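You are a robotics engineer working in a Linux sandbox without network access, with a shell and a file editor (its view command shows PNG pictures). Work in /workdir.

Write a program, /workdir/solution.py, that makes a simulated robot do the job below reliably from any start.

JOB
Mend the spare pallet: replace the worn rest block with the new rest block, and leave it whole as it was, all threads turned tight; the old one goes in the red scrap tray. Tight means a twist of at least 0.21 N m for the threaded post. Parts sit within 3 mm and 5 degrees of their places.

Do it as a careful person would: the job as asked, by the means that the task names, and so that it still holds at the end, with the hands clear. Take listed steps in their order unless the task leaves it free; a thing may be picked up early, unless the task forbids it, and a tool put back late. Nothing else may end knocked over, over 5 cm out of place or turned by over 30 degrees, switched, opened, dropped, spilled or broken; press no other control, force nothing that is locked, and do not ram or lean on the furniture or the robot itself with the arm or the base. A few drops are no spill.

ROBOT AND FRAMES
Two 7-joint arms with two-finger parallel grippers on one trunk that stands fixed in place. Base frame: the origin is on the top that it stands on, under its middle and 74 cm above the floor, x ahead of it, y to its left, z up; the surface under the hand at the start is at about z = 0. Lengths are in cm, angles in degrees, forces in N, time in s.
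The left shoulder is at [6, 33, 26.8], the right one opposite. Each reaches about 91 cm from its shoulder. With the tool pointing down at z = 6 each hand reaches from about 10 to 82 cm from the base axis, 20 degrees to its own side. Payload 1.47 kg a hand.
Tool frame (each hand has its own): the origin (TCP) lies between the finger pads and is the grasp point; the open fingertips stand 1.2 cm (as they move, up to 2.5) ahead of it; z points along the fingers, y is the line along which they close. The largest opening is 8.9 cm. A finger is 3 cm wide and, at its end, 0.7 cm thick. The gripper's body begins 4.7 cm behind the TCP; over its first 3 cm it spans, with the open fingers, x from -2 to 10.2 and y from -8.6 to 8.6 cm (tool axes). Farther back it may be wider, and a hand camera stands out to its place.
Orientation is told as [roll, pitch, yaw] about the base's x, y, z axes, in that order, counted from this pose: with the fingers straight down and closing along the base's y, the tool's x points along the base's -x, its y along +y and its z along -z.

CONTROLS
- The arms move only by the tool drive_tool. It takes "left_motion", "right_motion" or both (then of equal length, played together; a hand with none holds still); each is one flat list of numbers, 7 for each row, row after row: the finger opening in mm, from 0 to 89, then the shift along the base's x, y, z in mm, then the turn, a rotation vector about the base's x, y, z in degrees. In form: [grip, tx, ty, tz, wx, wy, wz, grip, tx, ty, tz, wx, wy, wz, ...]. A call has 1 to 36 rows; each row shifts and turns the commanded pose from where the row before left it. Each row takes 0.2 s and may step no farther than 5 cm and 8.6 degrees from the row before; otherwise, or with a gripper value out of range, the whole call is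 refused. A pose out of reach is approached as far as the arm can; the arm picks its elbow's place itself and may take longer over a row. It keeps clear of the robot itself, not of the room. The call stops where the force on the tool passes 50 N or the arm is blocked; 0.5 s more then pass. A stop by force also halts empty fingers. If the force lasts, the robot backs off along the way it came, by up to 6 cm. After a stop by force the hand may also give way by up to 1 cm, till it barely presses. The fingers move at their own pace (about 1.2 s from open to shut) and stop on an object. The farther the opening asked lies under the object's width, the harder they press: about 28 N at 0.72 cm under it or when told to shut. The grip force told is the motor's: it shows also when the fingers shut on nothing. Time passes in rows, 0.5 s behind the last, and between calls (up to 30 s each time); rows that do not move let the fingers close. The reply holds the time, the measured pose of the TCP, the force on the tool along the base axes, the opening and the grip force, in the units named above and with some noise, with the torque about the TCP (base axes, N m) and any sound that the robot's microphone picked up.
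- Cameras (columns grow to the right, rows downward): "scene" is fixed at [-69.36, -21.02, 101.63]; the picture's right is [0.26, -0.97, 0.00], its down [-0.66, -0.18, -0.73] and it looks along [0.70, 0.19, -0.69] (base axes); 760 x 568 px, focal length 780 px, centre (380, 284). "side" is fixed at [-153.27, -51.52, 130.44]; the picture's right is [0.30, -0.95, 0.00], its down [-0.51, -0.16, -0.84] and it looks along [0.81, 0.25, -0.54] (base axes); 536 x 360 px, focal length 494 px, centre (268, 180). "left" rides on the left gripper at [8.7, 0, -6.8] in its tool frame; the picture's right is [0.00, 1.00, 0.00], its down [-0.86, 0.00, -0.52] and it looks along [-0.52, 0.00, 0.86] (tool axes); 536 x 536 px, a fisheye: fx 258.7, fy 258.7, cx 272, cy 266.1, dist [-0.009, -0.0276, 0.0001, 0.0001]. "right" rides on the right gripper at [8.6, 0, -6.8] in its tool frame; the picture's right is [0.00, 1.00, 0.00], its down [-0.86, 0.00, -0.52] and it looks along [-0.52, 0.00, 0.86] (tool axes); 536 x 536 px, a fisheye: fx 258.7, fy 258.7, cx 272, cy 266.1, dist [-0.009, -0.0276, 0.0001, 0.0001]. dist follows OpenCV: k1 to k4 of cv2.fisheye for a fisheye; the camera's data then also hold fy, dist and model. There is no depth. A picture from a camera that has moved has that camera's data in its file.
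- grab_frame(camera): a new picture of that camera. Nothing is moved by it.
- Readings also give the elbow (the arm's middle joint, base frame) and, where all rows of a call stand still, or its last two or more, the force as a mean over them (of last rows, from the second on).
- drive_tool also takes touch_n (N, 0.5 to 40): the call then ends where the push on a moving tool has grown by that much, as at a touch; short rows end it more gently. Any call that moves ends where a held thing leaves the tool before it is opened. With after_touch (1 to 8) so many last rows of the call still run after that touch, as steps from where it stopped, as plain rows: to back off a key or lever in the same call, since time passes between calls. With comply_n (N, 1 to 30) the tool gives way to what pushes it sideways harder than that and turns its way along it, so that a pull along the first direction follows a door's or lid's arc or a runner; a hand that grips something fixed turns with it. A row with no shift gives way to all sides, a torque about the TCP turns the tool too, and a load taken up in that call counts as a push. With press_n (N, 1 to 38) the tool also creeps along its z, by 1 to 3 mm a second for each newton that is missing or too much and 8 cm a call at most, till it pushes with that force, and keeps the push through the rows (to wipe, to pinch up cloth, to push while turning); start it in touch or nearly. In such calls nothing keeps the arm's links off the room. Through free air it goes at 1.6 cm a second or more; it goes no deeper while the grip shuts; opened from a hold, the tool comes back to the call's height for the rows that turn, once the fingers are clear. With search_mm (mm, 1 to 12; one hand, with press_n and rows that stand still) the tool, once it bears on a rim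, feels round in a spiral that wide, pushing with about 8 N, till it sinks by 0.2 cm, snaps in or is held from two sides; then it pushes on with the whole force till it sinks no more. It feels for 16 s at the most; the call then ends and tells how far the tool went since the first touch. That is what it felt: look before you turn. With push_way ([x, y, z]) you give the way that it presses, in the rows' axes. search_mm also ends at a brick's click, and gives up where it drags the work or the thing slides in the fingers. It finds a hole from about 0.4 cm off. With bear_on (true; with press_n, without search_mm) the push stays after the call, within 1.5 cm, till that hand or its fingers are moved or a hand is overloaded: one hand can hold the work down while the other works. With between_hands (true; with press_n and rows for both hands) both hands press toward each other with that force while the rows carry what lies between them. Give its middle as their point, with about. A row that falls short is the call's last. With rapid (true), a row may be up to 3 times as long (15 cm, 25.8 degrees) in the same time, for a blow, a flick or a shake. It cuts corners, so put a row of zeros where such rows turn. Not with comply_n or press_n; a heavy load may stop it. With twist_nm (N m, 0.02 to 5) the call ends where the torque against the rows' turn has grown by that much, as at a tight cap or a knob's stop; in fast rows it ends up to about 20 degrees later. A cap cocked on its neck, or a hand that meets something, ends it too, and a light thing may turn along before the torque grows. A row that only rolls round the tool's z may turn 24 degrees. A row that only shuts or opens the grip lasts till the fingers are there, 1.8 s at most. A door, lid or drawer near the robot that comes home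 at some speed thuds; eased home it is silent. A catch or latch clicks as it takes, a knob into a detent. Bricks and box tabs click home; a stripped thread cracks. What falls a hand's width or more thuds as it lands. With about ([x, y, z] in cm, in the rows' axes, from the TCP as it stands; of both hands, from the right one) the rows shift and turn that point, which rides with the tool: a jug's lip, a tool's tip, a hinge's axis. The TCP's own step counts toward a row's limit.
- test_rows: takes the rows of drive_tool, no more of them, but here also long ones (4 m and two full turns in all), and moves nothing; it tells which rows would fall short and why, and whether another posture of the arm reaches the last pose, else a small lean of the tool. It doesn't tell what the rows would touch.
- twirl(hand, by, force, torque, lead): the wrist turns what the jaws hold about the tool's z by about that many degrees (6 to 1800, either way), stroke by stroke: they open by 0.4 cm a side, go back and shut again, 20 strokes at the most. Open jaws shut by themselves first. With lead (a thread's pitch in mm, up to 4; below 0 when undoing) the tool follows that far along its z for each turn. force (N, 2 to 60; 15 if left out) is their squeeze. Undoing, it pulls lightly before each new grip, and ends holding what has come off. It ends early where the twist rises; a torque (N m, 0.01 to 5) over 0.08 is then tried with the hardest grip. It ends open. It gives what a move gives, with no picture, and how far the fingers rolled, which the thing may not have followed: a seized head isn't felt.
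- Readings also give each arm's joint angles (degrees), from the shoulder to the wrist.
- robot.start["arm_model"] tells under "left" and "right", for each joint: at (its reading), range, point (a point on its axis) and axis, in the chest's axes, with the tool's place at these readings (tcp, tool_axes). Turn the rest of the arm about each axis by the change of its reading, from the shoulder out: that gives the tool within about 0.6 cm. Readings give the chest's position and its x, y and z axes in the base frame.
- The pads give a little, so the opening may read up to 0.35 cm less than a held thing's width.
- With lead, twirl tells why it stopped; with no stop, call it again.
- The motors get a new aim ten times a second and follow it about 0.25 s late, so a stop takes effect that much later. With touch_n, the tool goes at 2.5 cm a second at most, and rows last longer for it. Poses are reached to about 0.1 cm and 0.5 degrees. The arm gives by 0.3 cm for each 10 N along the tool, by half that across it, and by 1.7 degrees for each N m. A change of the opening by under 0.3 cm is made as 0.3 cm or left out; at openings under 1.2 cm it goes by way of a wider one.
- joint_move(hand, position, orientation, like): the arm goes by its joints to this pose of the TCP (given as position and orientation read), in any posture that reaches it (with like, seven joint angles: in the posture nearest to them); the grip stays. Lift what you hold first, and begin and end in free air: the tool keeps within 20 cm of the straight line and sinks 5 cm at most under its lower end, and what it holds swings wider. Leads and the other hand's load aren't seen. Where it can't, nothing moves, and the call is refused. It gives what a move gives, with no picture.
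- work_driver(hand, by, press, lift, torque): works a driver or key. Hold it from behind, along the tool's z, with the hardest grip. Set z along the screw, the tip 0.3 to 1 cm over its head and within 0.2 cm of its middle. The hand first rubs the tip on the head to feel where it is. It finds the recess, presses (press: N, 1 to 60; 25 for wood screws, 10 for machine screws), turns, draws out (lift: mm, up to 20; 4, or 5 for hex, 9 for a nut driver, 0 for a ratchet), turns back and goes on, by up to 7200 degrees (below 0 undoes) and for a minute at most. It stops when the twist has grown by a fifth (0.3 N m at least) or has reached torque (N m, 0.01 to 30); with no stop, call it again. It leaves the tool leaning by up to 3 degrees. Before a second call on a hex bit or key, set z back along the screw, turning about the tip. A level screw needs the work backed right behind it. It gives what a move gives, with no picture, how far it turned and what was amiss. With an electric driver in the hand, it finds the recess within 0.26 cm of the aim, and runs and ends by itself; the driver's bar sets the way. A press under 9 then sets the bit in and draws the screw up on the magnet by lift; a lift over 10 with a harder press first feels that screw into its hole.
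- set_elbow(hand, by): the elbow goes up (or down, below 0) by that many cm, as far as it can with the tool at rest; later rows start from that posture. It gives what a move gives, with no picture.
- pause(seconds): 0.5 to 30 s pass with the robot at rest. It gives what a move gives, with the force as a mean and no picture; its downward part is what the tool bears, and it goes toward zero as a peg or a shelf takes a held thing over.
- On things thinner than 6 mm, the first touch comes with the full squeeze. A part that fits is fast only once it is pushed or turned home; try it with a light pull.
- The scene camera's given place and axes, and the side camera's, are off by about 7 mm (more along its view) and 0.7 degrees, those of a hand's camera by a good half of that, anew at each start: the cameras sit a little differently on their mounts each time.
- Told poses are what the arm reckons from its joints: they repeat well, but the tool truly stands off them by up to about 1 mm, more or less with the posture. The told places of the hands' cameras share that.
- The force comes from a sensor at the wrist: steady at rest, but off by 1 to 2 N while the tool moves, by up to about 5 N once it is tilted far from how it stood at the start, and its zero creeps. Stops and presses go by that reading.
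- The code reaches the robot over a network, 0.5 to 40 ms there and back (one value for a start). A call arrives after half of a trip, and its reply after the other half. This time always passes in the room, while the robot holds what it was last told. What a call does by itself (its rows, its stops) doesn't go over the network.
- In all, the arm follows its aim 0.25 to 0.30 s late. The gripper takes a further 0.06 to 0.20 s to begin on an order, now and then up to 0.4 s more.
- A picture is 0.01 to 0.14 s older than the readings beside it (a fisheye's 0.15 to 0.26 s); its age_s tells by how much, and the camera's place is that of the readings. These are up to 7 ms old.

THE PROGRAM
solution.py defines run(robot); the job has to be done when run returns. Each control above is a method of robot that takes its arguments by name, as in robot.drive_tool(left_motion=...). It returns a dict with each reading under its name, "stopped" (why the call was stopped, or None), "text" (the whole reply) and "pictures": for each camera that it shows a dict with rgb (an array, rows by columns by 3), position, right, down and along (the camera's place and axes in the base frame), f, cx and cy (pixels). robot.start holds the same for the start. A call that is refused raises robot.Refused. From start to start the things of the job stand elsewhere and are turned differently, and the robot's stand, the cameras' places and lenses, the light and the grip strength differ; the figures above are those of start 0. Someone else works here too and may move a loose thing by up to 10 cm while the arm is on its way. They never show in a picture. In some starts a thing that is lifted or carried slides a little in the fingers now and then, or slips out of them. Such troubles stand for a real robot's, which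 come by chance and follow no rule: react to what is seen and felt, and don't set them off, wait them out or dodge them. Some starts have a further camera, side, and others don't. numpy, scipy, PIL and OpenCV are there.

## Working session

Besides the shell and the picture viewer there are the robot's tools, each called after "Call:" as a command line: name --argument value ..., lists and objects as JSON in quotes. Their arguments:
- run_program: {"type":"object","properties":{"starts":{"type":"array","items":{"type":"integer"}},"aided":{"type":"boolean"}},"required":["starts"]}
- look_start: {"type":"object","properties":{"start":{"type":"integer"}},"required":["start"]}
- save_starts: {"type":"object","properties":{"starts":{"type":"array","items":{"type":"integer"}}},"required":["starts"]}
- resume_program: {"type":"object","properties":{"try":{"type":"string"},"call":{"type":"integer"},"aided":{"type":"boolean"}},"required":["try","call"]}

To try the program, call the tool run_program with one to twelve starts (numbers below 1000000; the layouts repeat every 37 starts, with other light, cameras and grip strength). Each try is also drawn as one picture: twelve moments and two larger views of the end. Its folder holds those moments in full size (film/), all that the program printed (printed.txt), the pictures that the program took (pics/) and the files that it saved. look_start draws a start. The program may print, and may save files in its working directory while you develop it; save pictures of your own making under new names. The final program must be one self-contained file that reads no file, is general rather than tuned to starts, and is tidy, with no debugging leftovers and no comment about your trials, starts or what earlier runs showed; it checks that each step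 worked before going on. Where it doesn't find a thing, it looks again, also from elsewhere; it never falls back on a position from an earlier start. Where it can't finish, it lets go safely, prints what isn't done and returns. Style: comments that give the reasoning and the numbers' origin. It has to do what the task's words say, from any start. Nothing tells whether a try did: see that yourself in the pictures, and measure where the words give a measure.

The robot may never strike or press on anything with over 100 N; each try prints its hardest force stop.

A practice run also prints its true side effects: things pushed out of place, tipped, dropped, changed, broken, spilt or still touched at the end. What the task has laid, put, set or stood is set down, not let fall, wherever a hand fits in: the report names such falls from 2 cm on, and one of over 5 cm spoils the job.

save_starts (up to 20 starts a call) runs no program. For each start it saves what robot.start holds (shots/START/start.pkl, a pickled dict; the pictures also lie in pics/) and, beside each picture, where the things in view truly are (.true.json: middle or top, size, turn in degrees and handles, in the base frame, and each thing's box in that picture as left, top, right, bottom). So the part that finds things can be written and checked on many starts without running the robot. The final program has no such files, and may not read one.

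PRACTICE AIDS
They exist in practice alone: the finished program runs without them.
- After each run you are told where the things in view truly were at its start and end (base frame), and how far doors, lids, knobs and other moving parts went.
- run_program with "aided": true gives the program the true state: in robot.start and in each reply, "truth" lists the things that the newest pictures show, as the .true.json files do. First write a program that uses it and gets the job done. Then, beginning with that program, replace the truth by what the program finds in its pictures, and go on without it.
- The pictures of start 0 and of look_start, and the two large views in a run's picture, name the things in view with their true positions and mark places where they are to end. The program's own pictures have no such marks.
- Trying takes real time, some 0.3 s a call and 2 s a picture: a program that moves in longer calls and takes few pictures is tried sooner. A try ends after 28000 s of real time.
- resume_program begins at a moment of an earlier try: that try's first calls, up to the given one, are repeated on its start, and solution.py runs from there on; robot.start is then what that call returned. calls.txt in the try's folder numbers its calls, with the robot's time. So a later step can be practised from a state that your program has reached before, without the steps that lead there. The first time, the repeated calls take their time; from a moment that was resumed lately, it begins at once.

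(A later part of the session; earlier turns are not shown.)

```bash
cd /workdir && sed -n 1,420p src/e_job.py
```

```text
# ---------------------------------------------------------------- the job

STROKE = 260            # degrees of one stroke of the wrist
LEAD = 0.125 * STROKE / 360     # how far a post goes in a stroke, at 1.25 mm pitch
TIGHT = 0.21            # N m, as asked
FIRM = 0.38             # N m, what is aimed for, to have a margin
# Heights over the deck of each part's underside: where it belongs, and where it
# would stand on the tops of dowels, block or studs instead of going over them.
HOME = {BLOCK: 0.0, KEEPER: 1.2, POST: 2.2}
RIM = {BLOCK: 1.0, KEEPER: 6.6, POST: 3.6}
THREAD = 0.56           # a post not yet screwed in stands that much higher


class Part:
    def __init__(self, name, shape, pose, along=0.0):
        self.name, self.shape, self.pose = name, shape, pose
        self.home = frame([along, 0, HOME.get(shape, 0)])     # in the pallet's frame
        self.lost = False     # whether it must be searched for
        self.grip = self.in_hand = None       # while it is held: how, and its pose in the tool's frame

    @property
    def middle(self):
        return placed(self.pose, self.shape.middle)

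    @property
    def lying(self):
        return tilt(self.pose) > 40

    def boxes(self):
        if self.shape is TRAY:        # its floor, and walls of under 1 cm
            length, width, height = TRAY.size
            return [(self.pose, (length, width, FLOOR))] + [
                (self.pose @ frame(place * side), size) for side in (-1, 1)
                for place, size in ((X * (length - 1) / 2, (1, width, height)),
                                    (Y * (width - 1) / 2, (length, 1, height)))]
        return [(self.pose @ frame(UP * piece[:, 2].min()), np.ptp(piece, axis=0)) for piece in self.shape.pieces]


class Grip:
    """A way to hold a part: the tool's pose in the part's frame. The fingers close
    along the given bearing, lean about that line, and may be shifted along the part."""

    def __init__(self, shape, closing=90, lean=0, along=0):
        self.width = 3.0 if shape is POST else np.ptp(shape.pieces[-1] @ heading(closing))
        self.opening = self.width + (2.2 if abs(lean) < 40 else 1.4)      # what has fallen lies near things
        # The pads take a post by its top 4.5 cm (more when it has to be stood up),
        # the block by its body, and the keeper just down to its underside. They
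        # still hold when they go less deep by the slack.
        height, self.slack = {POST: (11.7 - abs(lean) / 25, 2.0), BLOCK: (5.1 - abs(lean) / 50, 2.3),
                              KEEPER: (2.15, 0.45)}[shape]
        place = UP * height + along * (UP if shape is POST else X)
        self.tool = frame(place, turn(UP, closing - 90) @ turn(Y, lean) @ DOWN)
        self.cost = abs(along) + (3 if shape is BLOCK and self.width > 4 else 0)

    def keep_off(self, room, pose):
        """Back out until the tips clear what lies under them. Tells whether they do."""
        tips = box_points((-1.5, 1.5), (self.opening / 2, self.opening / 2 + 0.8), [fingertip(self.width)] * 2)
        tool = pose @ self.tool
        back = (room.rise(placed(tool, np.vstack([tips, tips * [1, -1, 1]])), 0) + 0.15) / max(-tool[2, 2], 0.3)
        self.tool = self.tool @ frame(-UP * max(back, 0))
        self.cost += 2 * max(back, 0)
        return back < self.slack


class Job:
    def __init__(self, robot):
        self.robot = robot
        self.arm = self.idle = self.pallet = None
        self.mount = np.zeros(6)      # the hand camera's error
        self.parts = []
        self.reserved = None          # where the keeper plate is to be put aside
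        self.bare = False             # where the table is free
        self.leaflet = []             # boxes that cover the leaflet
        self.other = 0                # heights of whatever else is on the table
        self.step = "find the pallet"

    # ------------------------------------------------------------ looking

    def look(self):
        """A picture from the hand, which must have come to rest."""
        picture = self.robot.grab_frame(camera=self.arm.side)["pictures"][self.arm.side]
        return View(picture, self.mount, self.arm.pose, self.arm.read("gripper_width"))

    def look_round(self, point, height, twists=(-110, 0, 110)):
        """Views from all sides of a point: the camera circles it as the hand turns.
        Where the hand has no room, it looks from farther out in front of the arm."""
        out = (point - self.arm.shoulder) * [1, 1, 0]
        point = self.arm.shoulder + unit(out) * np.clip(norm(out), 22, 62) + UP * height
        aside = unit((self.arm.shoulder + X * 30 - point) * [1, 1, 0])
        room, views = self.room(), []
        for twist in sorted(twists, reverse=bool(self.arm.polar(self.arm.aim)[3] > 0)):
            for distance in (0, 6, 12, 18):
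                pose = self.arm.upright(point + aside * distance, twist)
                rise = max(room.rise(placed(pose, hand_points(self.arm.opening)), 3.5) + 2, 0)
                route = self.find_route(shifted(pose, UP * rise)) if rise < 14 else None
                if route:
                    self.arm.follow(route, 4)
                    views.append(self.look())
                    break
        return views or [self.look()]

    def pallet_boxes(self):
        """Deck, studs, dowels, and the brass bar with its pins."""
        boxes = [(PALLET_MIDDLE - UP * DECK, (30, 18.5, DECK)), (0 * X, (4.6, 0.6, 1.0)), (BAR, BAR_SIZE)]
        for side in (-1, 1):
            boxes += [(X * 6 * side, (0.8, 0.8, 3.6)), (BAR + X * 6.5 * side, (0.8, 0.8, 3.2))]
        return [(self.pallet @ frame(place), size) for place, size in boxes]

    def boxes(self, without=None):
        boxes = ROBOT_BOXES + self.leaflet + [(frame(self.idle.aim[:3, 3] - UP * 3), (14, 17, 30))]
        if self.pallet is not None:
            boxes += self.pallet_boxes()
        for part in self.parts:
            if part is not without and part.in_hand is None:
                boxes = boxes + part.boxes()
        return boxes

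    def room(self, without=None):
        return Room(self.boxes(without), self.other)

    def screened(self, views, part):
        """The views, told what may hide the part: the other parts on the pallet."""
        for view in views:
            view.screens = [box for other in self.parts for box in other.boxes()
                            if other is not part and other.in_hand is None and self.on_pallet(other)]
        return views

    def use(self, arms, side):
        """Work with one arm, and keep the other one aside."""
        self.arm, self.idle = arms[side], arms["left" if side == "right" else "right"]
        self.idle.park()
        self.arm.rise()
        self.arm.open(8.9)

    def survey(self):
        """Find all things, and learn how the hand's camera sits."""
        arms = {side: Arm(self.robot, side) for side in ("left", "right")}
        views = [View(picture, tool=arms[name].pose, opening=arms[name].opening) if name in arms else View(picture)
                 for name, picture in self.robot.start["pictures"].items()]
        for side, way in ((None, 0), ("left", -40), ("right", 40)):
            if side:          # the first pictures did not do: look from over the middle
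                self.use(arms, side)
                views = self.look_round(self.arm.shoulder + heading(way) * 26, 36)
            seat = guess_seat(views)
            if seat is None:
                continue
            self.use(arms, "left" if seat[1] > 0 else "right")
            views = self.look_round(seat, 29, (-120, -60, 0, 60, 120))
            seat = guess_seat(views)
            pallet = None if seat is None else search_pallet(views, seat)
            self.pallet = None if pallet is None else fit_pallet(pallet, views, self.mount)
            if self.pallet is not None:
                break
        else:
            raise GiveUp("the pallet is nowhere to be seen")

        self.posts = [Part("post", POST, None, along) for along in STUDS]
        self.keeper, self.worn = Part("keeper plate", KEEPER, None), Part("worn block", BLOCK, None)
        self.parts = self.posts + [self.keeper, self.worn]
        for part in self.parts:
            part.pose = self.pallet @ part.home
        self.leaflet = find_leaflet(views, self.pallet)
        self.new, self.tray = Part("new block", BLOCK, None), Part("scrap tray", TRAY, None)
        for part in (self.tray, self.new):
            self.step = "find the " + part.name
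            self.discover(part, views, self.pallet[:3, 3])
            self.parts.append(part)
        self.chart(views)

    def chart(self, views):
        """Note where the table is bare. What covers it besides the known things is
        taken to be as high as the post stand."""
        self.bare = self.bare | bare_table(views, self.pallet)
        known = ndimage.distance_transform_edt(Room(self.boxes()).heights == 0) * Room.STEP
        self.other = 3.0 * ~self.bare * (known > 1.5)

    def discover(self, part, views, centre):
        """Search the whole table for a part, from more places if need be."""
        for way in (None, 60, -60, 0, 120, -120):
            if way is not None:
                centre = self.arm.shoulder + heading(way) * 36
                views = self.look_round(centre, 32)
            if self.locate(part, views, centre, 45):
                return
        raise GiveUp(f"the {part.name} is nowhere to be seen")

    def locate(self, part, views, centre, reach):
        """Search the views for a part. Tells whether it was found."""
        # Other things of its colour must not be taken for it: its twin, or the brass bar.
        alike = [box for other in self.parts for box in other.boxes()
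                 if other is not part and other.shape is part.shape]
        if part.shape is KEEPER:
            alike.append((self.pallet @ frame(BAR), BAR_SIZE))
        for view, (pose, (length, width, height)) in itertools.product(views, alike):
            view.hide(placed(pose, slab(length + 0.6, width + 0.6, 0.3, np.linspace(0, height + 0.3, 5))))
        taken, likely = self.boxes(part), []
        if part.lost and part is not self.tray:   # it may have dropped home, straight down, or on anything
            taken = ROBOT_BOXES + self.leaflet + alike
            likely = [self.pallet @ part.home, part.pose, shifted(part.pose, -UP * part.pose[2, 3])]
        pose = search(part.shape, self.screened(views, part), centre, reach, taken, likely)
        if pose is not None:
            part.pose, part.lost = pose, False
            self.straighten(part)
        return pose is not None

    def straighten(self, part):
        """Make use of how a part must lie: level ones rest on table or deck."""
        if part.shape in (POST, KEEPER) and tilt(part.pose) > 90:     # both ends look alike
            part.pose = spun(part.pose, turn(part.pose[:3, 1], 180), part.middle)
        if tilt(part.pose) < (5 if part.shape is BLOCK else 3):
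            foot = part.pose[:3, 3].copy()
            if np.abs(RESTS - foot[2]).min() < 0.7:
                foot[2] = RESTS[np.argmin(np.abs(RESTS - foot[2]))]
            part.pose = level(foot, bearing(part.pose[:3, 0]))

    def recover(self, part):
        """Find a part that is not where it was."""
        views = self.look_round(part.middle, 24)
        self.check_pallet(views)
        if not self.locate(part, views, part.middle, 20):
            self.discover(part, self.look_round(part.middle, 34), part.middle)
        self.chart(views)
        if part.shape is POST and part.lying:
            self.find_bore(part)

    def find_bore(self, post):
        """Turn a lying post's frame so that its underside is the end with the dark bore."""
        ends = [post.pose, spun(post.pose, turn(post.pose[:3, 1], 180), post.middle)]
        angles = np.radians(np.arange(0, 360, 30))
        ring = np.c_[np.cos(angles), np.sin(angles), 0 * angles]
        shades = []       # the light in the middle of each end against that round it
        for end in ends:
            view = self.face(end)
            if view is None:
                shades.append(0.85)
                continue
            end = fit(POST, end, [view], FLAT)
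            middle, rim = (sample(view.tone[..., 2], view.project(placed(end, radius * ring))) for radius in (0.2, 0.95))
            shades.append(middle.mean() / np.median(rim))
            if shades[-1] < 0.7:
                break
        post.pose = ends[int(np.argmin(shades))]

    def face(self, end):
        """A view of a lying post's underside from 10 cm before it, or None."""
        room, hand = self.room(), hand_points(self.arm.opening)
        outward = bearing(-end[:3, 2])
        eye = end[:3, 3] * [1, 1, 0] + (heading(outward) + UP) * 10
        poses = [frame(eye - heading(way) * 8.7, turn(UP, way + 180) @ DOWN) for way in outward + np.arange(-90, 91, 30)]
        poses = [shifted(pose, UP * max(room.rise(placed(pose, hand), 2) + 1.5, 0)) for pose in poses]
        for pose in sorted(poses, key=lambda pose: pose[2, 3] + 0.5 * gap(pose, end)):
            route = pose[2, 3] < 26 and abs(self.arm.polar(pose)[3]) <= MAX_TWIST and self.find_route(pose)
            if route:
                self.arm.follow(route, 4)
                return self.look()
        return None

    def check_pallet(self, views):
        """Follow the pallet, and what is on it, if it has been pushed or moved."""
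        pallet = fit_pallet(self.pallet, views)
        if pallet is None:
            pallet = search_pallet(views, self.pallet[:3, 3], bearing(self.pallet[:3, 0]))
            pallet = None if pallet is None else fit_pallet(pallet, views)
        # Smaller differences are within what a single view can tell.
        if pallet is not None and (gap(pallet, self.pallet) > 0.25 or norm(turn_between(pallet, self.pallet)) > 1.2):
            for part in self.parts:
                if part.in_hand is None and self.on_pallet(part):
                    part.pose = pallet @ inverse(self.pallet) @ part.pose
            self.pallet = pallet

    def confirm(self, part, view, window=1.0):
        """Check that a part lies about where it is thought to, and correct that."""
        pose = fit(part.shape, part.pose, self.screened([view], part), FLAT, window)
        if match(part.shape, pose, [view], 4) < 0.5:      # glare can eat 3 pixels of an edge
            part.lost = True
            raise Trouble("it is not where it was")
        moved, part.pose = gap(pose, part.pose), pose
        return moved

    def on_pallet(self, part):
        """Whether a part is at its place, or for a post at least on its stud."""
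        offset = placed(inverse(self.pallet @ part.home), part.pose[:3, 3])
        return (norm(offset[:2]) < 0.5 and -0.5 < offset[2] < (0.8 if part.shape is POST else 0.35)
                and tilt(part.pose) < (3 if offset[2] > 0.35 else 6))

    def in_tray(self, part):
        """Whether a part's middle is well inside the walls, and it is down on the floor."""
        pose = inverse(self.tray.pose) @ part.pose
        return ((np.abs(placed(pose, part.shape.middle)[:2]) < TRAY.size[:2] / 2 - 1.5).all()
                and placed(pose, part.shape.vertices)[:, 2].min() < 1.0)

    # ------------------------------------------------------------ planning

    def spots(self, part, lying=False):
        """Poses on bare table to put a part aside in, each with its cost."""
        taken = Room(self.boxes(part)).heights > 0
        free = ndimage.distance_transform_edt(self.bare & ~taken) * Room.STEP
        points = square(self.pallet[:3, 3], 34, 1.0, [0]).reshape(-1, 3)
        reach = norm(points - self.arm.shoulder)
        cost = 0.3 * norm(points - part.middle * [1, 1, 0]) + 2 * np.maximum(24 - reach, 0) + np.maximum(reach - 55, 0)
        # A standing post is taller than the hand's camera passes when it works
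        # low, and that sweeps 10.4 cm round the TCP.
        posts = [(post.middle, 14 if part.shape is not POST else 9) for post in self.posts
                 if post is not part and not self.on_pallet(post)]
        if part.shape is POST:
            posts += [(self.pallet[:3, 3], 15), (self.new.middle, 15), (self.tray.middle, 15), (self.reserved, 14)]
        for point, distance in posts:
            cost += 2 * np.maximum(distance - norm((points - point)[:, :2]), 0)
        yaws = [0] if part.shape is POST and not lying else np.arange(0, 180, 15)
        way_up, half = np.eye(4), part.shape.size / 2
        if lying:         # along x, with the same side on top as now
            along = turn(UP, -bearing(part.pose[:3, 2])) @ part.pose[:3, :3]
            way_up, half = frame([-half[2], 0, half[0]], turn(Y, 90 - tilt(part.pose)) @ along), half[::-1]
        spine = np.linspace(half[1] - half[0], half[0] - half[1], 5)[:, None]
        slack = np.array([Room.at(free, points[:, None] + spine * heading(yaw)).min(1) for yaw in yaws]) - half[1]
        cost = cost + 1.2 * np.maximum(6 - slack, 0) + 20 * np.maximum(2 - slack, 0)
        found = []
        for _ in range(5):
            way, index = np.unravel_index(np.argmin(cost), cost.shape)
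            found.append((level(points[index], yaws[way]) @ way_up, cost[way, index]))
            cost[:, norm(points - points[index]) < 4] = np.inf
        return found

    def routes(self, room, start, goal, points, loaded):
        """Ways for the hand (with its points) from pose to pose over whatever is
        in between, the lowest and shortest first. They differ in which of swinging,
        reaching out and twisting comes first. A load goes just over things, so that
        it cannot fall far; the empty hand goes higher."""
        first, last = self.arm.polar(start), self.arm.polar(goal)
        found = []
        for way, out, twist in itertools.product((0.5, 0, 1), repeat=3):
            poses = self.arm.swing(first, first + (last - first) * [way, out, 0.5, twist, 0.5, 0.5], last)
            hands = np.array([placed(pose, points) for pose in poses])
            rises = room.rise(hands, 2)
            beside = rises > 22           # too high to go over, so it has to go close by
            rises = np.where(beside, room.rise(hands, 0), rises) + (1.0 if loaded else 2.5)
            own = np.array([pose[2, 3] for pose in poses])
            heights = own + np.clip(ndimage.maximum_filter1d(rises, 3), 0, 22)
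            # No dips between two humps.
            heights = np.minimum(np.maximum.accumulate(heights), np.maximum.accumulate(heights[::-1])[::-1])
            if not loaded:
                away = np.array([min(gap(pose, start), gap(pose, goal)) for pose in poses])
                heights = np.maximum(heights, np.minimum(own + away, 18))
            cost = heights.max() + heights.mean() + 0.2 * len(poses) + 10 * beside.mean() + 100 * (rises.max() > 25)
            found.append((cost, [shifted(pose, UP * rise) for pose, rise in zip(poses, heights - own)] + [goal]))
        return [route for _, route in sorted(found, key=lambda pair: pair[0])]

    def grips(self, part, room):
        """The ways to take hold of a part as it lies."""
        if part.in_hand is not None:
            part.grip.tool = inverse(part.in_hand)
            return [part.grip]
        if part.shape is POST and self.on_pallet(part):
            return [Grip(POST)]
        across = bearing(np.cross(UP, part.pose[:3, 2]) @ part.pose[:3, :3])
        closings = {POST: (across, across + 180) if part.lying else range(0, 360, 30),
                    BLOCK: (90, 270, 0, 180), KEEPER: (90, 270)}[part.shape]
        leans = (45, -45, 60, -60, 75, -75, 90, -90) if part.lying else (0, 12, -12, 24, -24, 36, -36)
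        shifts = {POST: (0, 2, -2, 4, -4, -6) if part.lying else (0,), BLOCK: (0,), KEEPER: (0, 4.5, -4.5)}[part.shape]
        grips = [Grip(part.shape, *way) for way in itertools.product(closings, leans, shifts)]
        return [grip for grip in grips if grip.keep_off(room, part.pose)]

    def awkward(self, room, tool, opening):
        """A cost for a pose of the hand; from 100 on it will not do."""
        _, _, _, twist, *lean = self.arm.polar(tool)
        wrist = tool[:3, 3] - 25 * tool[:3, 2]
        own, other = (norm((wrist - arm.shoulder)[:2]) for arm in (self.arm, self.idle))
        return (room.tightness(placed(tool, hand_points(opening))) + 2 * (twist / 90) ** 2
                + 100 * (abs(twist) > MAX_TWIST + 25) + 0.2 * max(abs(twist) - MAX_TWIST, 0)
                + 0.1 * norm(np.array(lean)) + 0.8 * max(19 - own, 0) + 0.8 * max(30 - other, 0))

    def choose(self, part, goals):
        """The easiest grip and goal that have room and are in reach, or None.

        Goals are (pose, cost); all of a part's like turns are tried too."""
        room, options = self.room(part), []
        for grip in self.grips(part, room):
            start = part.pose @ grip.tool
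            if part.shape is POST and self.on_pallet(part):
                start = self.arm.upright(start[:3, 3])
            cost = grip.cost + self.awkward(room, start, grip.opening)
            stands_any_way = (part.shape is POST or part.lying) and tilt(goals[0][0]) < 1
            spins = range(0, 360, 30 if stands_any_way else 180)
            for (goal, extra), spin in itertools.product(goals, spins if cost < 100 else ()):
                end = spun(goal, turn(UP, spin), placed(goal, part.shape.middle)) @ grip.tool
                swing = abs(self.arm.polar(end)[3] - self.arm.polar(start)[3])
                # The keeper plate fits both ways round, but goes back as it was if it can.
                flipped = part is self.keeper and spin > 0 and goal[2, 3] > DECK
                ending = self.awkward(room, end, grip.opening)
                if ending < 100:
                    options.append((cost + extra + ending + swing / 60 + 8 * flipped, grip, start, end))
        options.sort(key=lambda option: option[0])
        hand, ways_in, failures = hand_points(self.arm.opening), {}, 0
        for _, grip, start, end in options:
            if grip not in ways_in:
                routes = self.routes(self.room(), self.arm.aim, start @ frame(-UP * 9), hand, False)
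                ways_in[grip] = next((route + [start] for route in routes[:3]
                                      if self.arm.reaches(route + [start])), None)
            if ways_in[grip] is None:
                continue
            load = np.vstack([hand, placed(inverse(grip.tool), shape_points(part.shape))])
            routes = self.routes(room, start, end, load, True)
            way_out = [end @ frame(-UP * 9), shifted(end @ frame(-UP * 9), UP * 8)]
            if any(self.arm.reaches(ways_in[grip], route, way_out) for route in routes[:3]):
                return grip, end @ inverse(grip.tool)
            failures += 1
            if failures > 20:
                break
        return None

    def plan(self, part, goals):
        """A grip and a goal. A part in a corner is first brought into the open."""
        choice = self.choose(part, goals)
        if choice:
            return choice
        if part.in_hand is None and not self.on_pallet(part):
            choice = part.shape is POST and part.lying and self.choose(part, self.spots(part, lying=True))
            if choice:
```

```bash
cd /workdir && sed -n 420,811p src/e_job.py
```

```text
            if choice:
                self.take(part, choice[0])
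                self.set_down(part, choice[1])
            else:
                self.drag(part)
        raise Trouble("the hand could not get round it")

    # ------------------------------------------------------------ handling

    def find_route(self, goal, part=None):
        """The best route to a pose that the arm can follow, or None."""
        points = hand_points(self.arm.opening)
        if part:
            points = np.vstack([points, placed(part.in_hand, shape_points(part.shape))])
        routes = self.routes(self.room(), self.arm.aim, goal, points, bool(part))
        return next((route for route in routes[:12] if self.arm.reaches(route)), None)

    def travel(self, goal, part=None):
        """Go to a pose. A load goes slowly, so that it stays on its feet if it slips."""
        route = self.find_route(goal, part)
        if not route:
            raise Trouble("the arm finds no way there")
        self.arm.follow(route, 1.6 if part else 4)

    def approach(self, part, grip, twist=None):
        """Bring the open fingers round a part, checking it from afar and close up."""
        def tool():
            pose = part.pose @ grip.tool
            return pose if twist is None else self.arm.upright(pose[:3, 3], twist)

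        def hover():
            return tool() @ frame(-UP * (7 if part.shape is POST else 9))

        self.arm.open(grip.opening)
        self.travel(hover())
        view = self.look()
        if self.on_pallet(part):
            self.check_pallet([view])
        if self.on_pallet(part) and part.shape is BLOCK:
            part.pose = self.pallet @ part.home   # the keeper's bed shows it better than its scuffed top
        else:
            self.confirm(part, view)
        self.arm.line(hover() @ frame(UP * 2))
        if self.arm.line(tool(), step=0.5, rest=2, touch_n=5):
            part.lost = True
            raise Trouble("something is in the fingers' way")
        if self.confirm(part, self.look(), 0.6) > 0.5:
            self.arm.line(hover())
            raise Trouble("it has moved")

    def take(self, part, grip):
        """Pick a part up and lift it off whatever it sat on."""
        seated = self.on_pallet(part)
        if seated and part.shape is POST:
            self.unscrew(part, grip)
        else:
            self.approach(part, grip)
            self.arm.grip(grip.width)
        part.grip, part.in_hand = grip, inverse(self.arm.pose) @ part.pose
        # The pallet weighs about 28 N and is loose: a part that sticks must not lift it.
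        rise = DECK + RIM[part.shape] + 0.6 - part.pose[2, 3] if seated else 1.5
        if self.arm.line(shifted(self.arm.aim, UP * rise), step=0.5, touch_n=12):
            part.in_hand, part.lost = None, True
            raise Trouble("it is stuck")

    def sight_load(self, part):
        """See how the part sits in the fingers now: it may have slid or tipped."""
        view, found = self.look(), []
        for slide, free in itertools.product((0, 1.2, 2.4) if part.shape is POST else (0, 1.2), (STANDING, LOOSE)):
            pose = fit(part.shape, self.arm.pose @ part.in_hand @ frame(-UP * slide), [view], free)
            # The more has changed, the better it has to fit to be believed.
            doubt = 0.05 * bool(slide) + (free is LOOSE) * (0.08 if part.shape is POST else 0.2)
            found.append((match(part.shape, pose, [view], 3) - doubt, pose))
        score, pose = max(found, key=lambda pair: pair[0])
        if score > 0.5:
            part.in_hand = inverse(self.arm.pose) @ pose
        return view

    def release(self, part, height):
        """Open the fingers, draw back, and see that the part stays at that height."""
        pose, part.in_hand = self.arm.pose @ part.in_hand, None
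        part.pose = pose if tilt(pose) > 40 else level([*pose[:2, 3], height], bearing(pose[:3, 0]))
        self.arm.open(self.arm.load + 1.4)
        self.arm.line(self.arm.aim @ frame(-UP * 9), step=1.5, rest=2)
        self.confirm(part, self.look())

    def set_down(self, part, goal):
        """Carry the part to the goal and lower it until it stands."""
        self.travel(shifted(goal, UP * 1.5) @ inverse(part.in_hand), part)
        self.sight_load(part)
        self.lower(part, goal)

    def lower(self, part, goal):
        self.arm.line(shifted(goal, UP * 1.5) @ inverse(part.in_hand), step=1.2)
        if not self.arm.line(shifted(self.arm.aim, -UP * 3), step=0.3, touch_n=3):
            raise Trouble("it does not touch down")
        self.release(part, goal[2, 3])

    def fit_on(self, part, goal):
        """Carry the part over its place on the pallet and lower it home, still held."""
        like = inverse(self.pallet @ part.home) @ goal        # which of its like turns
        bottom = DECK + HOME[part.shape] + (THREAD if part.shape is POST else 0)

        def tool(height):
            pose = self.pallet @ part.home @ level([0, 0, 0], bearing(like[:3, 0]))
            return shifted(pose, UP * (height - pose[2, 3])) @ inverse(part.in_hand)

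        def proud():
            return (self.arm.pose @ part.in_hand)[2, 3] - bottom

        rim = DECK + RIM[part.shape]
        self.travel(tool(max(rim + 1.5, 7.5)), part)
        for attempt in range(4):
            self.check_pallet([self.sight_load(part)])
            if part.shape is POST and (tilt(part.in_hand) < 177 or norm(part.in_hand[:2, 3]) > 1):
                raise Trouble("it sits too far askew in the fingers to be turned")
            self.arm.settle(tool(rim + 0.5), part.in_hand[:3, 3])
            self.arm.line(shifted(self.arm.aim, -UP * (proud() + 0.6)), step=0.3, touch_n=5)
            # The fits leave under 0.1 cm of play. A part that stops on a rim is felt
            # in; one that is home must not be, as the spiral would drag the pallet.
            for _ in range(2):
                if proud() > 0.4:
                    self.arm.rest(press_n=8, search_mm=4, push_way=[0, 0, -1])
            if proud() < 0.4:
                return
            self.arm.line(shifted(self.arm.aim, UP * (max(rim + 1.5, 7.5) - bottom - proud())), step=0.6, rest=2)
        raise Trouble("it does not go home")

    def drag(self, part):
        """Draw a part 3.5 cm away from what it lies against. Fingertips 1.6 cm apart
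        ride on a lying post without letting it roll, and fit in the keeper's window."""
        room, opening = self.room(part), 1.6
        points = placed(part.pose, shape_points(part.shape))

        def hindrance(way):       # how far things stand up into its path, or it would fall
            path = points + heading(way) * np.array([1, 2, 3.5])[:, None, None]
            drop = points[:, 2].min() - Room.at(room.heights, path[-1].mean(0))
            return (np.clip(Room.at(room.padded[1], path) - path[..., 2], 0, 1).mean()
                    + np.clip(Room.at(room.padded[2], path[-1]) - path[-1, :, 2], 0, 1).mean() + 0.1 * max(drop, 0))

        pull = heading(min(range(0, 360, 15), key=hindrance)) * 3.5
        length = bearing(part.pose[:3, 2 if part.lying else 0])
        top = np.r_[part.middle[:2], points[:, 2].max() + fingertip(opening)]
        poses = [frame(top, turn(UP, length + yaw) @ turn(Y, lean) @ DOWN)
                 for yaw in (0, 180) for lean in (0, 20, -20, 35, -35)]
        poses.sort(key=lambda pose: self.awkward(room, pose, opening))
        self.arm.open(opening)
        tool = next((pose for pose in poses if self.find_route(shifted(pose, UP * 4))), poses[0])
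        self.travel(shifted(tool, UP * 4))
        part.lost = True
        self.arm.line(shifted(tool, -UP * 3.5), step=0.5, touch_n=4)
        self.arm.line(shifted(self.arm.aim, pull), step=0.3, rest=2, press_n=4, push_way=[0, 0, -1])
        self.arm.line(shifted(self.arm.aim, UP * 5), step=0.6)

    def let_go(self):
        """After a trouble: set down what is still held, and get the hand clear."""
        for part in self.parts:
            if part.in_hand is not None and self.arm.holds():
                with suppress(Trouble):
                    self.arm.line(shifted(self.arm.aim, UP * 2), step=0.5, rest=2, touch_n=12)
                    self.sight_load(part)
                    part.pose = self.arm.pose @ part.in_hand
                    self.set_down(part, self.plan(part, self.spots(part))[1])
            if part.in_hand is not None and self.arm.holds():
                with suppress(Trouble):       # no way to a better spot: down where it is
                    self.arm.line(shifted(self.arm.aim, -UP * 30), step=0.5, touch_n=3)
            if part.in_hand is not None:
                part.pose, part.in_hand, part.lost = self.arm.pose @ part.in_hand, None, True
        with suppress(Trouble):
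            # Empty fingers stay as they are: opening could knock over what fell beside them.
            self.arm.open(self.arm.read("gripper_width") + 1.4 * (self.arm.read("gripper_force") > 5))
            if self.arm.aim[2, 3] < 24:
                self.arm.withdraw()

    # ------------------------------------------------------------ threads

    def centre_on(self, post, twist):
        """Put the open hand exactly on the axis of a post that is on its stud."""
        point = placed(self.pallet @ post.home, UP * 11.7)
        point[2] = post.pose[2, 3] + 11.7
        self.arm.play(self.arm.roll(twist - self.arm.polar(self.arm.aim)[3]))
        self.arm.settle(self.arm.upright(point, twist), np.zeros(3))

    def regrip(self, twist):
        """Open, turn the wrist back to the twist, and grip the post again.
        Returns the sensor's zeros for lift and torque."""
        self.arm.open(4.2)
        poses = self.arm.roll(twist - self.arm.polar(self.arm.aim)[3])
        self.arm.play(poses + poses[-1:] * 3)
        zeros = self.arm.lift(), self.arm.read("wrist_torque")[2]
        self.arm.grip(3.0)
        return zeros

    def unscrew(self, post, grip):
        """Turn a post out, and end holding it."""
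        self.approach(post, grip, -STROKE / 2)
        post.pose = fit(POST, post.pose, [self.look()], STANDING, 0.6)
        self.centre_on(post, -STROKE / 2)
        # A post that has only been put on its stud jams when it is turned out
        # at once; it comes free after a part turn inward.
        jammed = post.pose[2, 3] > DECK + HOME[POST] + THREAD - 0.15
        for _ in range(12):
            if jammed:
                self.regrip(0)
                self.arm.play(self.arm.roll(-STROKE / 2, -LEAD / 2), twist_nm=0.2)
            lift, torque = self.regrip(-STROKE / 2)
            # The arm gives by 0.3 cm for 10 N: these rises pull with 4 N while it
            # turns and with 10 N at the end, unless the post has come off.
            stroke = [shifted(pose, UP * 0.12) for pose in [self.arm.aim] + self.arm.roll(STROKE, LEAD)]
            self.arm.play(stroke + [shifted(stroke[-1], UP * 0.18)] * 4)
            if self.arm.lift() - lift > -3.8:
                post.pose = shifted(post.pose, UP * (self.arm.pose[2, 3] - 11.7 - post.pose[2, 3]))
                return
            jammed = abs(self.arm.read("wrist_torque")[2] - torque) > 0.18
            self.arm.line(shifted(self.arm.aim, -UP * (0.3 + jammed * LEAD)))
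        raise Trouble("it does not come off")

    def run_in(self, post):
        """Put a post on its stud, and turn it in to just short of the keeper plate.
        One post alone would tip the plate over the block's flange, and its far end
        would then keep the other post off its thread."""
        if self.on_pallet(post):
            self.approach(post, Grip(POST), STROKE / 2)
        else:
            # On the thread's mouth a post can lean far over, so it gets its first
            # stroke before the fingers open.
            goal = self.fetch(post)
            twist = self.arm.polar(goal @ inverse(post.in_hand))[3]
            self.fit_on(post, spun(goal, turn(UP, STROKE / 2 - twist)))
            post.pose, post.in_hand = shifted(self.pallet @ post.home, UP * (THREAD - LEAD)), None
            self.stroke_in()
            self.arm.open(5.2)
        self.centre_on(post, STROKE / 2)
        for _ in range(int((post.pose[2, 3] - DECK - HOME[POST]) / LEAD)):
            self.regrip(STROKE / 2)
            if self.stroke_in():
                break
        if self.leave(post) > THREAD / 2:
            raise Trouble("its thread has not caught")

    def stroke_in(self):
        """Tells whether the post bears on something: running in takes under 0.05 N m."""
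        return self.arm.play(self.arm.roll(-STROKE, -LEAD), twist_nm=0.1)

    def leave(self, post):
        """Let go of a post, and see how far it stands over its home."""
        self.arm.open(5.2)
        self.arm.rest(2)
        post.pose = fit(POST, shifted(self.pallet @ post.home, UP * 0.2), [self.look()], STANDING, 0.7)
        self.arm.line(shifted(self.arm.aim, UP * 8))
        return post.pose[2, 3] - DECK - HOME[POST]

    def creep(self):
        """Turn on in steps of 3 degrees, for as long as the post bears but does not
        hold firmly. Tells the torque that it bore at the end, and the turn."""
        _, zero = self.regrip(60)
        # A hand that pulls sideways makes the torque jump about. Arm and pads
        # give by some 0.03 cm a newton.
        self.arm.line(shifted(self.arm.aim, np.clip(0.03 * self.arm.read("mean force"), -0.25, 0.25) * [1, 1, 0]))
        torques = []
        while len(torques) < 40:
            self.arm.play(self.arm.roll(-3) * 3)
            torques.append(self.arm.read("wrist_torque")[2] - zero)
            # One reading can be 0.1 N m off, so a firm stop has to show twice. The
            # fingers slip at 0.35 to 0.55 N m, well before the thread could strip.
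            if len(torques) >= 3 and min(torques[-2:]) > FIRM:
                return min(torques[-2:]), 3 * len(torques)
            if len(torques) >= 4 and np.median(torques[-4:]) < 0.07 or np.median([0] * 10 + torques[-20:]) > 1.4 * TIGHT:
                break
        return np.median(torques[-10:]), 3 * len(torques)

    def tighten(self, post):
        """Turn a post until it holds. Tells how far the hand had to turn."""
        self.approach(post, Grip(POST), 60)
        self.centre_on(post, 60)
        turned = 0
        for _ in range(8):
            torque, degrees = self.creep()
            turned += degrees
            if torque > 1.25 * TIGHT:
                break
            self.regrip(STROKE / 2)
            self.stroke_in()
            turned += STROKE / 2 - self.arm.polar(self.arm.aim)[3]
        if self.leave(post) > 0.25:
            raise Trouble("it is not down on the keeper plate")
        if torque < 1.1 * TIGHT:
            raise Trouble("it does not get tight")
        return turned

    # ------------------------------------------------------------ steps

    def attempt(self, step, action, part):
        """Do a step; after a trouble let go, look afresh and try again."""
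        self.step = step
        for _ in range(7):
            try:
                for thing in self.parts:
                    if thing.lost:
                        self.recover(thing)
                return action(part)
            except Trouble as trouble:
                reason = str(trouble)
                print(f"Trouble to {step}: {reason}.")
                self.let_go()
        raise GiveUp(reason)

    def move_aside(self, part):
        grip, goal = self.plan(part, self.spots(part))
        self.take(part, grip)
        self.set_down(part, goal)

    def stand_up(self, part):
        """A part that is not level sits askew in the fingers, so it is set down first."""
        if tilt(part.pose) > 1 and not self.on_pallet(part):
            self.move_aside(part)

    def put_aside(self, part):
        if tilt(part.pose) > 1 or part.pose[2, 3] > 0.3:      # else it stands on the table already
            self.move_aside(part)

    def scrap(self, part):
        if self.in_tray(part):
            return
        self.stand_up(part)
        floor = self.tray.pose @ frame(UP * FLOOR)
        grip, goal = self.plan(part, [(floor @ level([0, 0, 0], yaw), 0) for yaw in range(0, 180, 30)])
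        self.take(part, grip)
        # Over the rim's height all the way, since the tray may have been moved.
        self.arm.line(shifted(self.arm.aim, UP * max(6.5 - (self.arm.pose @ part.in_hand)[2, 3], 0)), step=1.2)
        self.travel(shifted(goal, UP * 6.5) @ inverse(part.in_hand), part)
        before = self.tray.pose
        self.confirm(self.tray, self.look(), 1.5)
        self.lower(part, shifted(goal, (self.tray.pose - before)[:3, 3]))
        if not self.in_tray(part):
            raise Trouble("it is not in the tray")

    def fetch(self, part):
        """Pick a part up for its place on the pallet; tells the pose it is to have."""
        self.stand_up(part)
        grip, goal = self.plan(part, [(self.pallet @ part.home, 0)])
        self.take(part, grip)
        return goal

    def put_on(self, part):
        if not self.on_pallet(part):
            self.fit_on(part, self.fetch(part))
            self.release(part, DECK + HOME[part.shape])
        if not self.on_pallet(part):
            raise Trouble("it is not at its place")

    def inspect(self, _):
        """A last look from all sides at the pallet, and at the tray."""
        views = self.look_round(self.pallet[:3, 3], 28)
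        self.check_pallet(views)
        for part in self.posts + [self.keeper, self.new]:
            # Only the posts show their height well; they are down only if all is.
            part.pose = fit(part.shape, self.pallet @ part.home, self.screened(views, part),
                            STANDING if part.shape is POST else FLAT)
            if match(part.shape, part.pose, views) < 0.35 or not self.on_pallet(part):
                raise Trouble(f"the {part.name} is not at its place")
        for part in (self.tray, self.worn):
            part.lost = match(part.shape, fit(part.shape, part.pose, views, FLAT), views, 1.5) < 0.3

    def mend(self):
        self.survey()
        self.reserved = self.spots(self.keeper)[0][0][:3, 3]
        for number, post in enumerate(self.posts, 1):
            self.attempt(f"take post {number} off", self.put_aside, post)
        self.attempt("take the keeper plate off", self.put_aside, self.keeper)
        self.attempt("put the worn block in the tray", self.scrap, self.worn)
        self.attempt("put the new block on", self.put_on, self.new)
        self.attempt("put the keeper plate back", self.put_on, self.keeper)
        for number, post in enumerate(self.posts, 1):
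            self.attempt(f"screw post {number} on", self.run_in, post)
        # Tightening one post can ease the other, so they take turns until one
        # holds at once: within the 25 degrees that pads and wrist give.
        for visit in range(8):
            turned = self.attempt("turn the posts tight", self.tighten, self.posts[(visit + 1) % 2])
            if visit >= 2 and turned < 25:
                break
        self.attempt("check the pallet", self.inspect, None)
        self.attempt("keep the worn block in the tray", self.scrap, self.worn)


def run(robot):
    job = Job(robot)
    try:
        job.mend()
        print("The pallet is mended.")
    except (GiveUp, Trouble) as error:
        print(f"Not done: {job.step}, and all after it ({error}).")
```

```bash
cd /workdir && cat src/z_dev.py x_drop.py lg.sh sm.sh; cat src/c_room.py
```

```text
# ---- practice logging
import pickle, time, traceback
_log = open("log.txt", "w")
np.set_printoptions(suppress=True, linewidth=250, precision=2)
def LOG(*a): print(*a, file=_log, flush=True)
class _Proxy:
    def __init__(s, r): s.r = r; s.start = r.start; s.Refused = r.Refused; s.n = 0; s.job = None; s.truth = []
    def __getattr__(s, name):
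        def call(**k):
            r = getattr(s.r, name)(**k); s.n += 1
            if r.get('truth'): s.truth = r['truth']
            if name == 'drive_tool':
                h = 'left' if 'left_motion' in k else 'right'
                LOG(f"  #{s.n} t{r['t']} n{len(k[h+'_motion'])//7}", *[f"{a}={b}" for a, b in k.items() if 'motion' not in a], r[h+'_position'], r[h+'_orientation'], 'F', r.get(h+'_mean force', r[h+'_force']), 'T', r[h+'_wrist_torque'][2], 'w', r[h+'_gripper_width'], r[h+'_gripper_force'], 'q', [round(q) for q in r[h+'_joint angles']], 'e', [round(q) for q in r[h+'_elbow']], ('STOP ' + r['stopped'][11:90]) if r['stopped'] else '', *[l for l in r['text'].split('\n') if l.startswith(('heard', 'the '))])
            elif name == 'grab_frame':
                LOG(f"  #{s.n} picture")
                p = dict(r['pictures'][k['camera']]); p['rgb'] = cv2.imencode('.png', p['rgb'])[1]
                pickle.dump(dict(p=p, tool=s.job.arm.pose, w=s.job.arm.read('gripper_width'), mount=s.job.mount.copy(), truth=r.get('truth'), pallet=s.job.pallet, parts=[(q.name, q.pose, q.in_hand) for q in s.job.parts]), open(f'p{s.n:03d}.pkl', 'wb'))
            elif name == 'set_elbow':
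                h = k['hand']; LOG(f"  #{s.n} ELBOW t{r['t']}", r[h+'_position'], r[h+'_orientation'], 'q', [round(q) for q in r[h+'_joint angles']], 'e', r[h+'_elbow'], r['stopped'], r['text'][:100].replace('\n', ' '))
            else: LOG(f"  #{s.n} {name}", r['text'][:230])
            return r
        return call
def _truth(s): return ' '.join(f"{t['name'][:4]}{t['centre']}y{t['yaw']}t{t['tilt']}" for t in s.truth if 'centre' in t and any(k in t['name'] for k in ('block','threaded','keeper')))
def _fmt(v):
    if isinstance(v, Part): return f"<{v.name} {_fmt(v.pose)}{' LOST' if v.lost else ''}{' hand ' + _fmt(v.in_hand) if v.in_hand is not None else ''}>"
    if isinstance(v, Grip): return f"<grip w{v.width:.1f} {v.tool[:3,3]} lean{180-tilt(v.tool):.0f} c{v.cost:.1f}>"
    if isinstance(v, np.ndarray) and v.shape == (4, 4): return f"{v[:3,3]}y{bearing(v[:3,0]):.1f}t{tilt(v):.1f}"
    if isinstance(v, (list, tuple)): return '(' + ' '.join(_fmt(x) for x in v[:5]) + ')'
    if isinstance(v, View): return 'view'
    if isinstance(v, (float, np.floating)): return f'{v:.2f}'
    return '' if callable(v) or isinstance(v, Shape) else str(v)
def _wrap(owner, name, before=True):
    f = getattr(owner, name) if owner else globals()[name]
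    def g(*a, **k):
        args = a[1:] if owner else a
        if before: LOG('>', name, *map(_fmt, args))
        t = time.process_time()
        try: r = f(*a, **k)
        except (Trouble, GiveUp) as e: LOG('!!', name, e); raise
        if name == 'recover': LOG('TRUTH', _fmt(args[0].middle), _truth(a[0].robot))
        if name == 'inspect': LOG('INSPECT', *[_fmt(q) for q in a[0].parts])
        LOG('<', name, *[_fmt(x) for x in args if isinstance(x, Part)], '=', _fmt(r), ('pallet ' + _fmt(a[0].pallet)) if name in ('check_pallet', 'survey') else '', f'cpu{time.process_time()-t:.1f}' if time.process_time() - t > 1 else '')
        return r
    if owner: setattr(owner, name, g)
    else: globals()[name] = g
for _n in 'attempt survey drag recover find_bore take fit_on set_down release let_go unscrew run_in tighten creep'.split(): _wrap(Job, _n)
for _n in 'choose confirm sight_load check_pallet discover inspect'.split(): _wrap(Job, _n, False)
for _n in ('search', 'fit_pallet'): _wrap(None, _n, False)
_ti = Trouble.__init__
def _ti2(self, *a): LOG('TROUBLE', *a); _ti(self, *a)
Trouble.__init__ = _ti2
_init = Job.__init__
def _init2(self, robot): _init(self, robot); robot.job = self
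Job.__init__ = _init2
_run = run
def run(robot):
    p = _Proxy(robot)
    try: _run(p)
    except Exception: LOG(traceback.format_exc()); raise
    finally:
        j = p.job
        if getattr(j, 'bare', None) is not None: pickle.dump(dict(bare=j.bare, other=j.other, mount=j.mount), open('room.pkl', 'wb'))

_follow = Arm.follow
def _f2(self, *a):
    _follow(self, *a); LOG('drift', (self.pose - self.aim)[:3, 3], turn_between(self.aim, self.pose))
Arm.follow = _f2

_P=dict(zip(('take post','take the keeper','put the worn','put the new','put the keeper','screw post'),PROB))
def _travel(self, goal, part=None):
    if not hasattr(self,'_rng'):
        self._rng=np.random.default_rng(int(abs(self.robot.start['left_position'][0]*1000+self.new.pose[0,3]*100))+SEED); self._seen=set()
    key=next((k for k in _P if self.step.startswith(k)),None) if part else None
    if key is None or self.step in self._seen: return _travel0(self,goal,part)
    self._seen.add(self.step)
    if self._rng.random()>_P[key]: return _travel0(self,goal,part)
    share=self._rng.uniform(0.1,0.9); route=self.find_route(goal,part)
    if not route: return _travel0(self,goal,part)
    a=self.arm; o,l=a.opening,a.load; rows0=a.rows
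    def rows(poses):
        r=rows0(poses)
        if norm((poses[-1]-end)[:3,3])<1e-6:
            for i in range(max(len(poses)-4,0),len(poses)): r[7*i]=(l+0.35)*10
        return r
    route=route[:max(int(len(route)*share),2)]; end=route[-1]
    a.load=None; a.rows=rows
    try: a.follow(route,1.6)
    finally: del a.rows
    LOG('DROP',key,round(share,2),_fmt(a.pose@part.in_hand))
    a.rest(2); a.load=l
    if not a.holds(): raise Trouble('it slipped out of the fingers')
    _travel0(self,goal,part)
_travel0=Job.travel; Job.travel=_travel
#!/bin/bash
# compact log: ./lg.sh dir [from] [to]
f=runs/$1/log.txt
awk -v a=${2:-0} -v b=${3:-99999} '/^  #/{n=substr($1,2)+0} n>=a && n<=b' $f | grep -v 'test_rows' | sed -e 's/ q \[.*\] / /; s/ q \[[^]]*\]//; s/, / /g; s/  */ /g' | cut -c1-${W:-200}
#!/bin/bash
# summary of drops and troubles
for d in runs/$1*; do echo "== $d"; grep -E '^(DROP|TROUBLE|< recover|TRUTH|> drag|Traceback|[A-Za-z]*Error)|left the tool' $d/log.txt | python3 -c "
import sys,re,numpy as np
for l in sys.stdin:
    l=re.sub(r' +',' ',l.strip()).replace(', ',' ')
    if l.startswith('TRUTH'):
        m=np.array(re.search(r'\[(.*?)\]',l).group(1).split(),float)
        T=re.findall(r'(\w+) ?\[([^\]]*)\](y\S+)',l[l.index(']')+1:])
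        if T:
            t=min(T,key=lambda t:np.linalg.norm(np.array(t[1].split(),float)-m)); print('   truth',t[0],t[2],'err',np.round(m-np.array(t[1].split(),float),1))
    elif 'left the tool' in l: print(' NATURAL',l[:60])
    else: print(' '+l[:90].replace('= None',''))
" | uniq -c | sed 's/^ *1 //' | head -${N:-40}; done


# ---------------------------------------------------------------- keeping clear

def box_points(xs, ys, zs, spacing=1.5):
    return lattice(*[np.linspace(*span, int(abs(span[1] - span[0]) / spacing) + 2)
                     for span in (xs, ys, zs)]).reshape(-1, 3)


def hand_points(opening):
    """Points all over the hand, in the tool's frame."""
    inner = opening / 2
    finger = np.vstack([box_points((-1.5, 1.5), (inner, inner + 0.8), (fingertip(opening), -1.5)),
                        box_points((-1.8, 1.8), (inner, inner + 3.0), (-2.0, -4.7))])
    body = box_points((-2.0, 4.0), (-6.5, 6.5), (-4.7, -7.7))
    wrist = box_points((-4.5, 4.5), (-5.5, 5.5), (-8.0, -24.0), 3)
    camera = box_points((4.0, 10.4), (-1.8, 1.8), (-5.0, -10.0))
    return np.vstack([finger, finger * [1, -1, 1], body, wrist, camera])


def shape_points(shape):
    return np.vstack([box_points(*np.c_[piece.min(0), piece.max(0)]) for piece in shape.pieces])


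class Room:
    """How high things reach over each spot of the table."""

    STEP = 0.5
    GRID = lattice(np.arange(-25, 85, STEP), np.arange(-80, 80, STEP), [0])[:, :, 0]
    MARGINS = (0, 1, 2, 3.5)

    def __init__(self, boxes, other=0):
        self.heights = np.zeros(self.GRID.shape[:2]) + other
        for pose, size in boxes:
            corners = placed(pose, slab(size[0], size[1], 0, (0, size[2])))
            cover = np.zeros(self.heights.shape, np.uint8)
            cv2.fillConvexPoly(cover, cv2.convexHull(self.cells(corners)[:, ::-1].astype(np.int32)), 1)
            self.heights = np.maximum(self.heights, cover * corners[:, 2].max())
        self.padded = {}
        for margin in self.MARGINS:
            cells = 2 * int(margin / self.STEP) + 1
            disc = cv2.getStructuringElement(cv2.MORPH_ELLIPSE, (cells, cells))
            self.padded[margin] = cv2.dilate(self.heights, disc)

    @classmethod
    def cells(cls, points):
        cells = np.rint((points - cls.GRID[0, 0])[..., :2] / cls.STEP).astype(int)
        return np.clip(cells, 0, np.array(cls.GRID.shape[:2]) - 1)

    @classmethod
    def at(cls, chart, points):
        return chart[tuple(np.moveaxis(cls.cells(points), -1, 0))]

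    def rise(self, points, margin):
        """How far the points must go up to clear all within the margin beside them."""
        return (self.at(self.padded[margin], points) - points[..., 2]).max(-1)

    def tightness(self, points):
        """0 with room all round, more the nearer something is, 100 for a touch."""
        costs = zip(self.MARGINS, (100, 8, 3, 1))
        return next((cost for margin, cost in costs if self.rise(points, margin) > 0), 0)


def column(x, y, width, height):
    """Boxes that together cover a round column."""
    return [(level([x, y, 0], yaw), (width, 0.42 * width, height)) for yaw in (0, 45, 90, 135)]


# The robot's own fixed parts: the mast's round foot, the plate on it, its pole,
# which leans backward, and the two arms' columns.
ROBOT_BOXES = (column(0, 0, 9.6, 8) + [(frame([-1.6, 0, 0]), (18.8, 6, 12)), (frame([-6, 0, 0]), (18, 6, 60))]
               + column(6, 33, 12.5, 30) + column(6, -33, 12.5, 30))


def table_tones(views):
    """For each view, its colours over the room's grid, and where it shows them."""
    pixels = [view.project(Room.GRID) for view in views]
    return [(sample(view.tone, spots), sample(view.valid, spots) > 0.99) for view, spots in zip(views, pixels)]


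def bare_table(views, pallet):
    """Where on the room's grid at least two views show the table's own colour."""
    beside = box_distance(pallet @ frame(PALLET_MIDDLE - UP * DECK), (30, 18.5, 1), Room.GRID)
    votes = np.zeros(beside.shape)
    for tone, valid in table_tones(views):
        tone = cv2.GaussianBlur(tone, (0, 0), 0.7) + 1e-3
        table = valid & (beside > 1) & (beside < 8)
        if table.sum() < 200:
            continue
        tone /= np.median(tone[table], 0)
        # The faintest thing on the table, the grey stand, differs by 10 % in hue;
        # the table's own shading stays within a quarter of its brightness.
        bright = tone.mean(2)
        votes = votes + valid * (np.ptp(tone, axis=2) < 0.055 * bright) * (np.abs(bright - 1) < 0.25)
    return ~ndimage.binary_opening(votes < 2, iterations=2)


def find_leaflet(views, pallet):
    """Boxes that cover the leaflet, none if it is not seen. It is an A3 board that
    leans back by 27 degrees. Its foot is a 42 cm line on the table, which faces
    the pallet and has the brighter paper behind it in all views."""
    tones, valid = zip(*table_tones(views))
    bright = np.ma.median(np.ma.array(np.mean(tones, 3), mask=~np.array(valid)), 0).filled(np.nan)
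    best, foot = 0.6, None
    for yaw in range(0, 360, 2):
        facing = level(pallet[:3, 3] * [1, 1, 0], yaw)
        grid = placed(facing, lattice(np.arange(-45, 45, 1.0), np.arange(12, 50, 0.5), [0])[:, :, 0])
        strips = Room.at(bright, grid)
        steps = np.nan_to_num(ramp(strips[:, 3:] - strips[:, :-3], 0.05, 0.25))
        score = ndimage.uniform_filter1d(steps, 42, 0, mode="constant")[21:-21]
        if score.max() > best:
            along, out = np.unravel_index(np.argmax(score), score.shape)
            best, foot = score.max(), level(grid[along + 21, out + 1], yaw)
    if foot is None:
        return []
    return [(foot @ frame(Y * (front + 20) / 2), (44, 20 - front, min(2 * front + 4, 27)))
            for front in range(0, 14, 2)]
```

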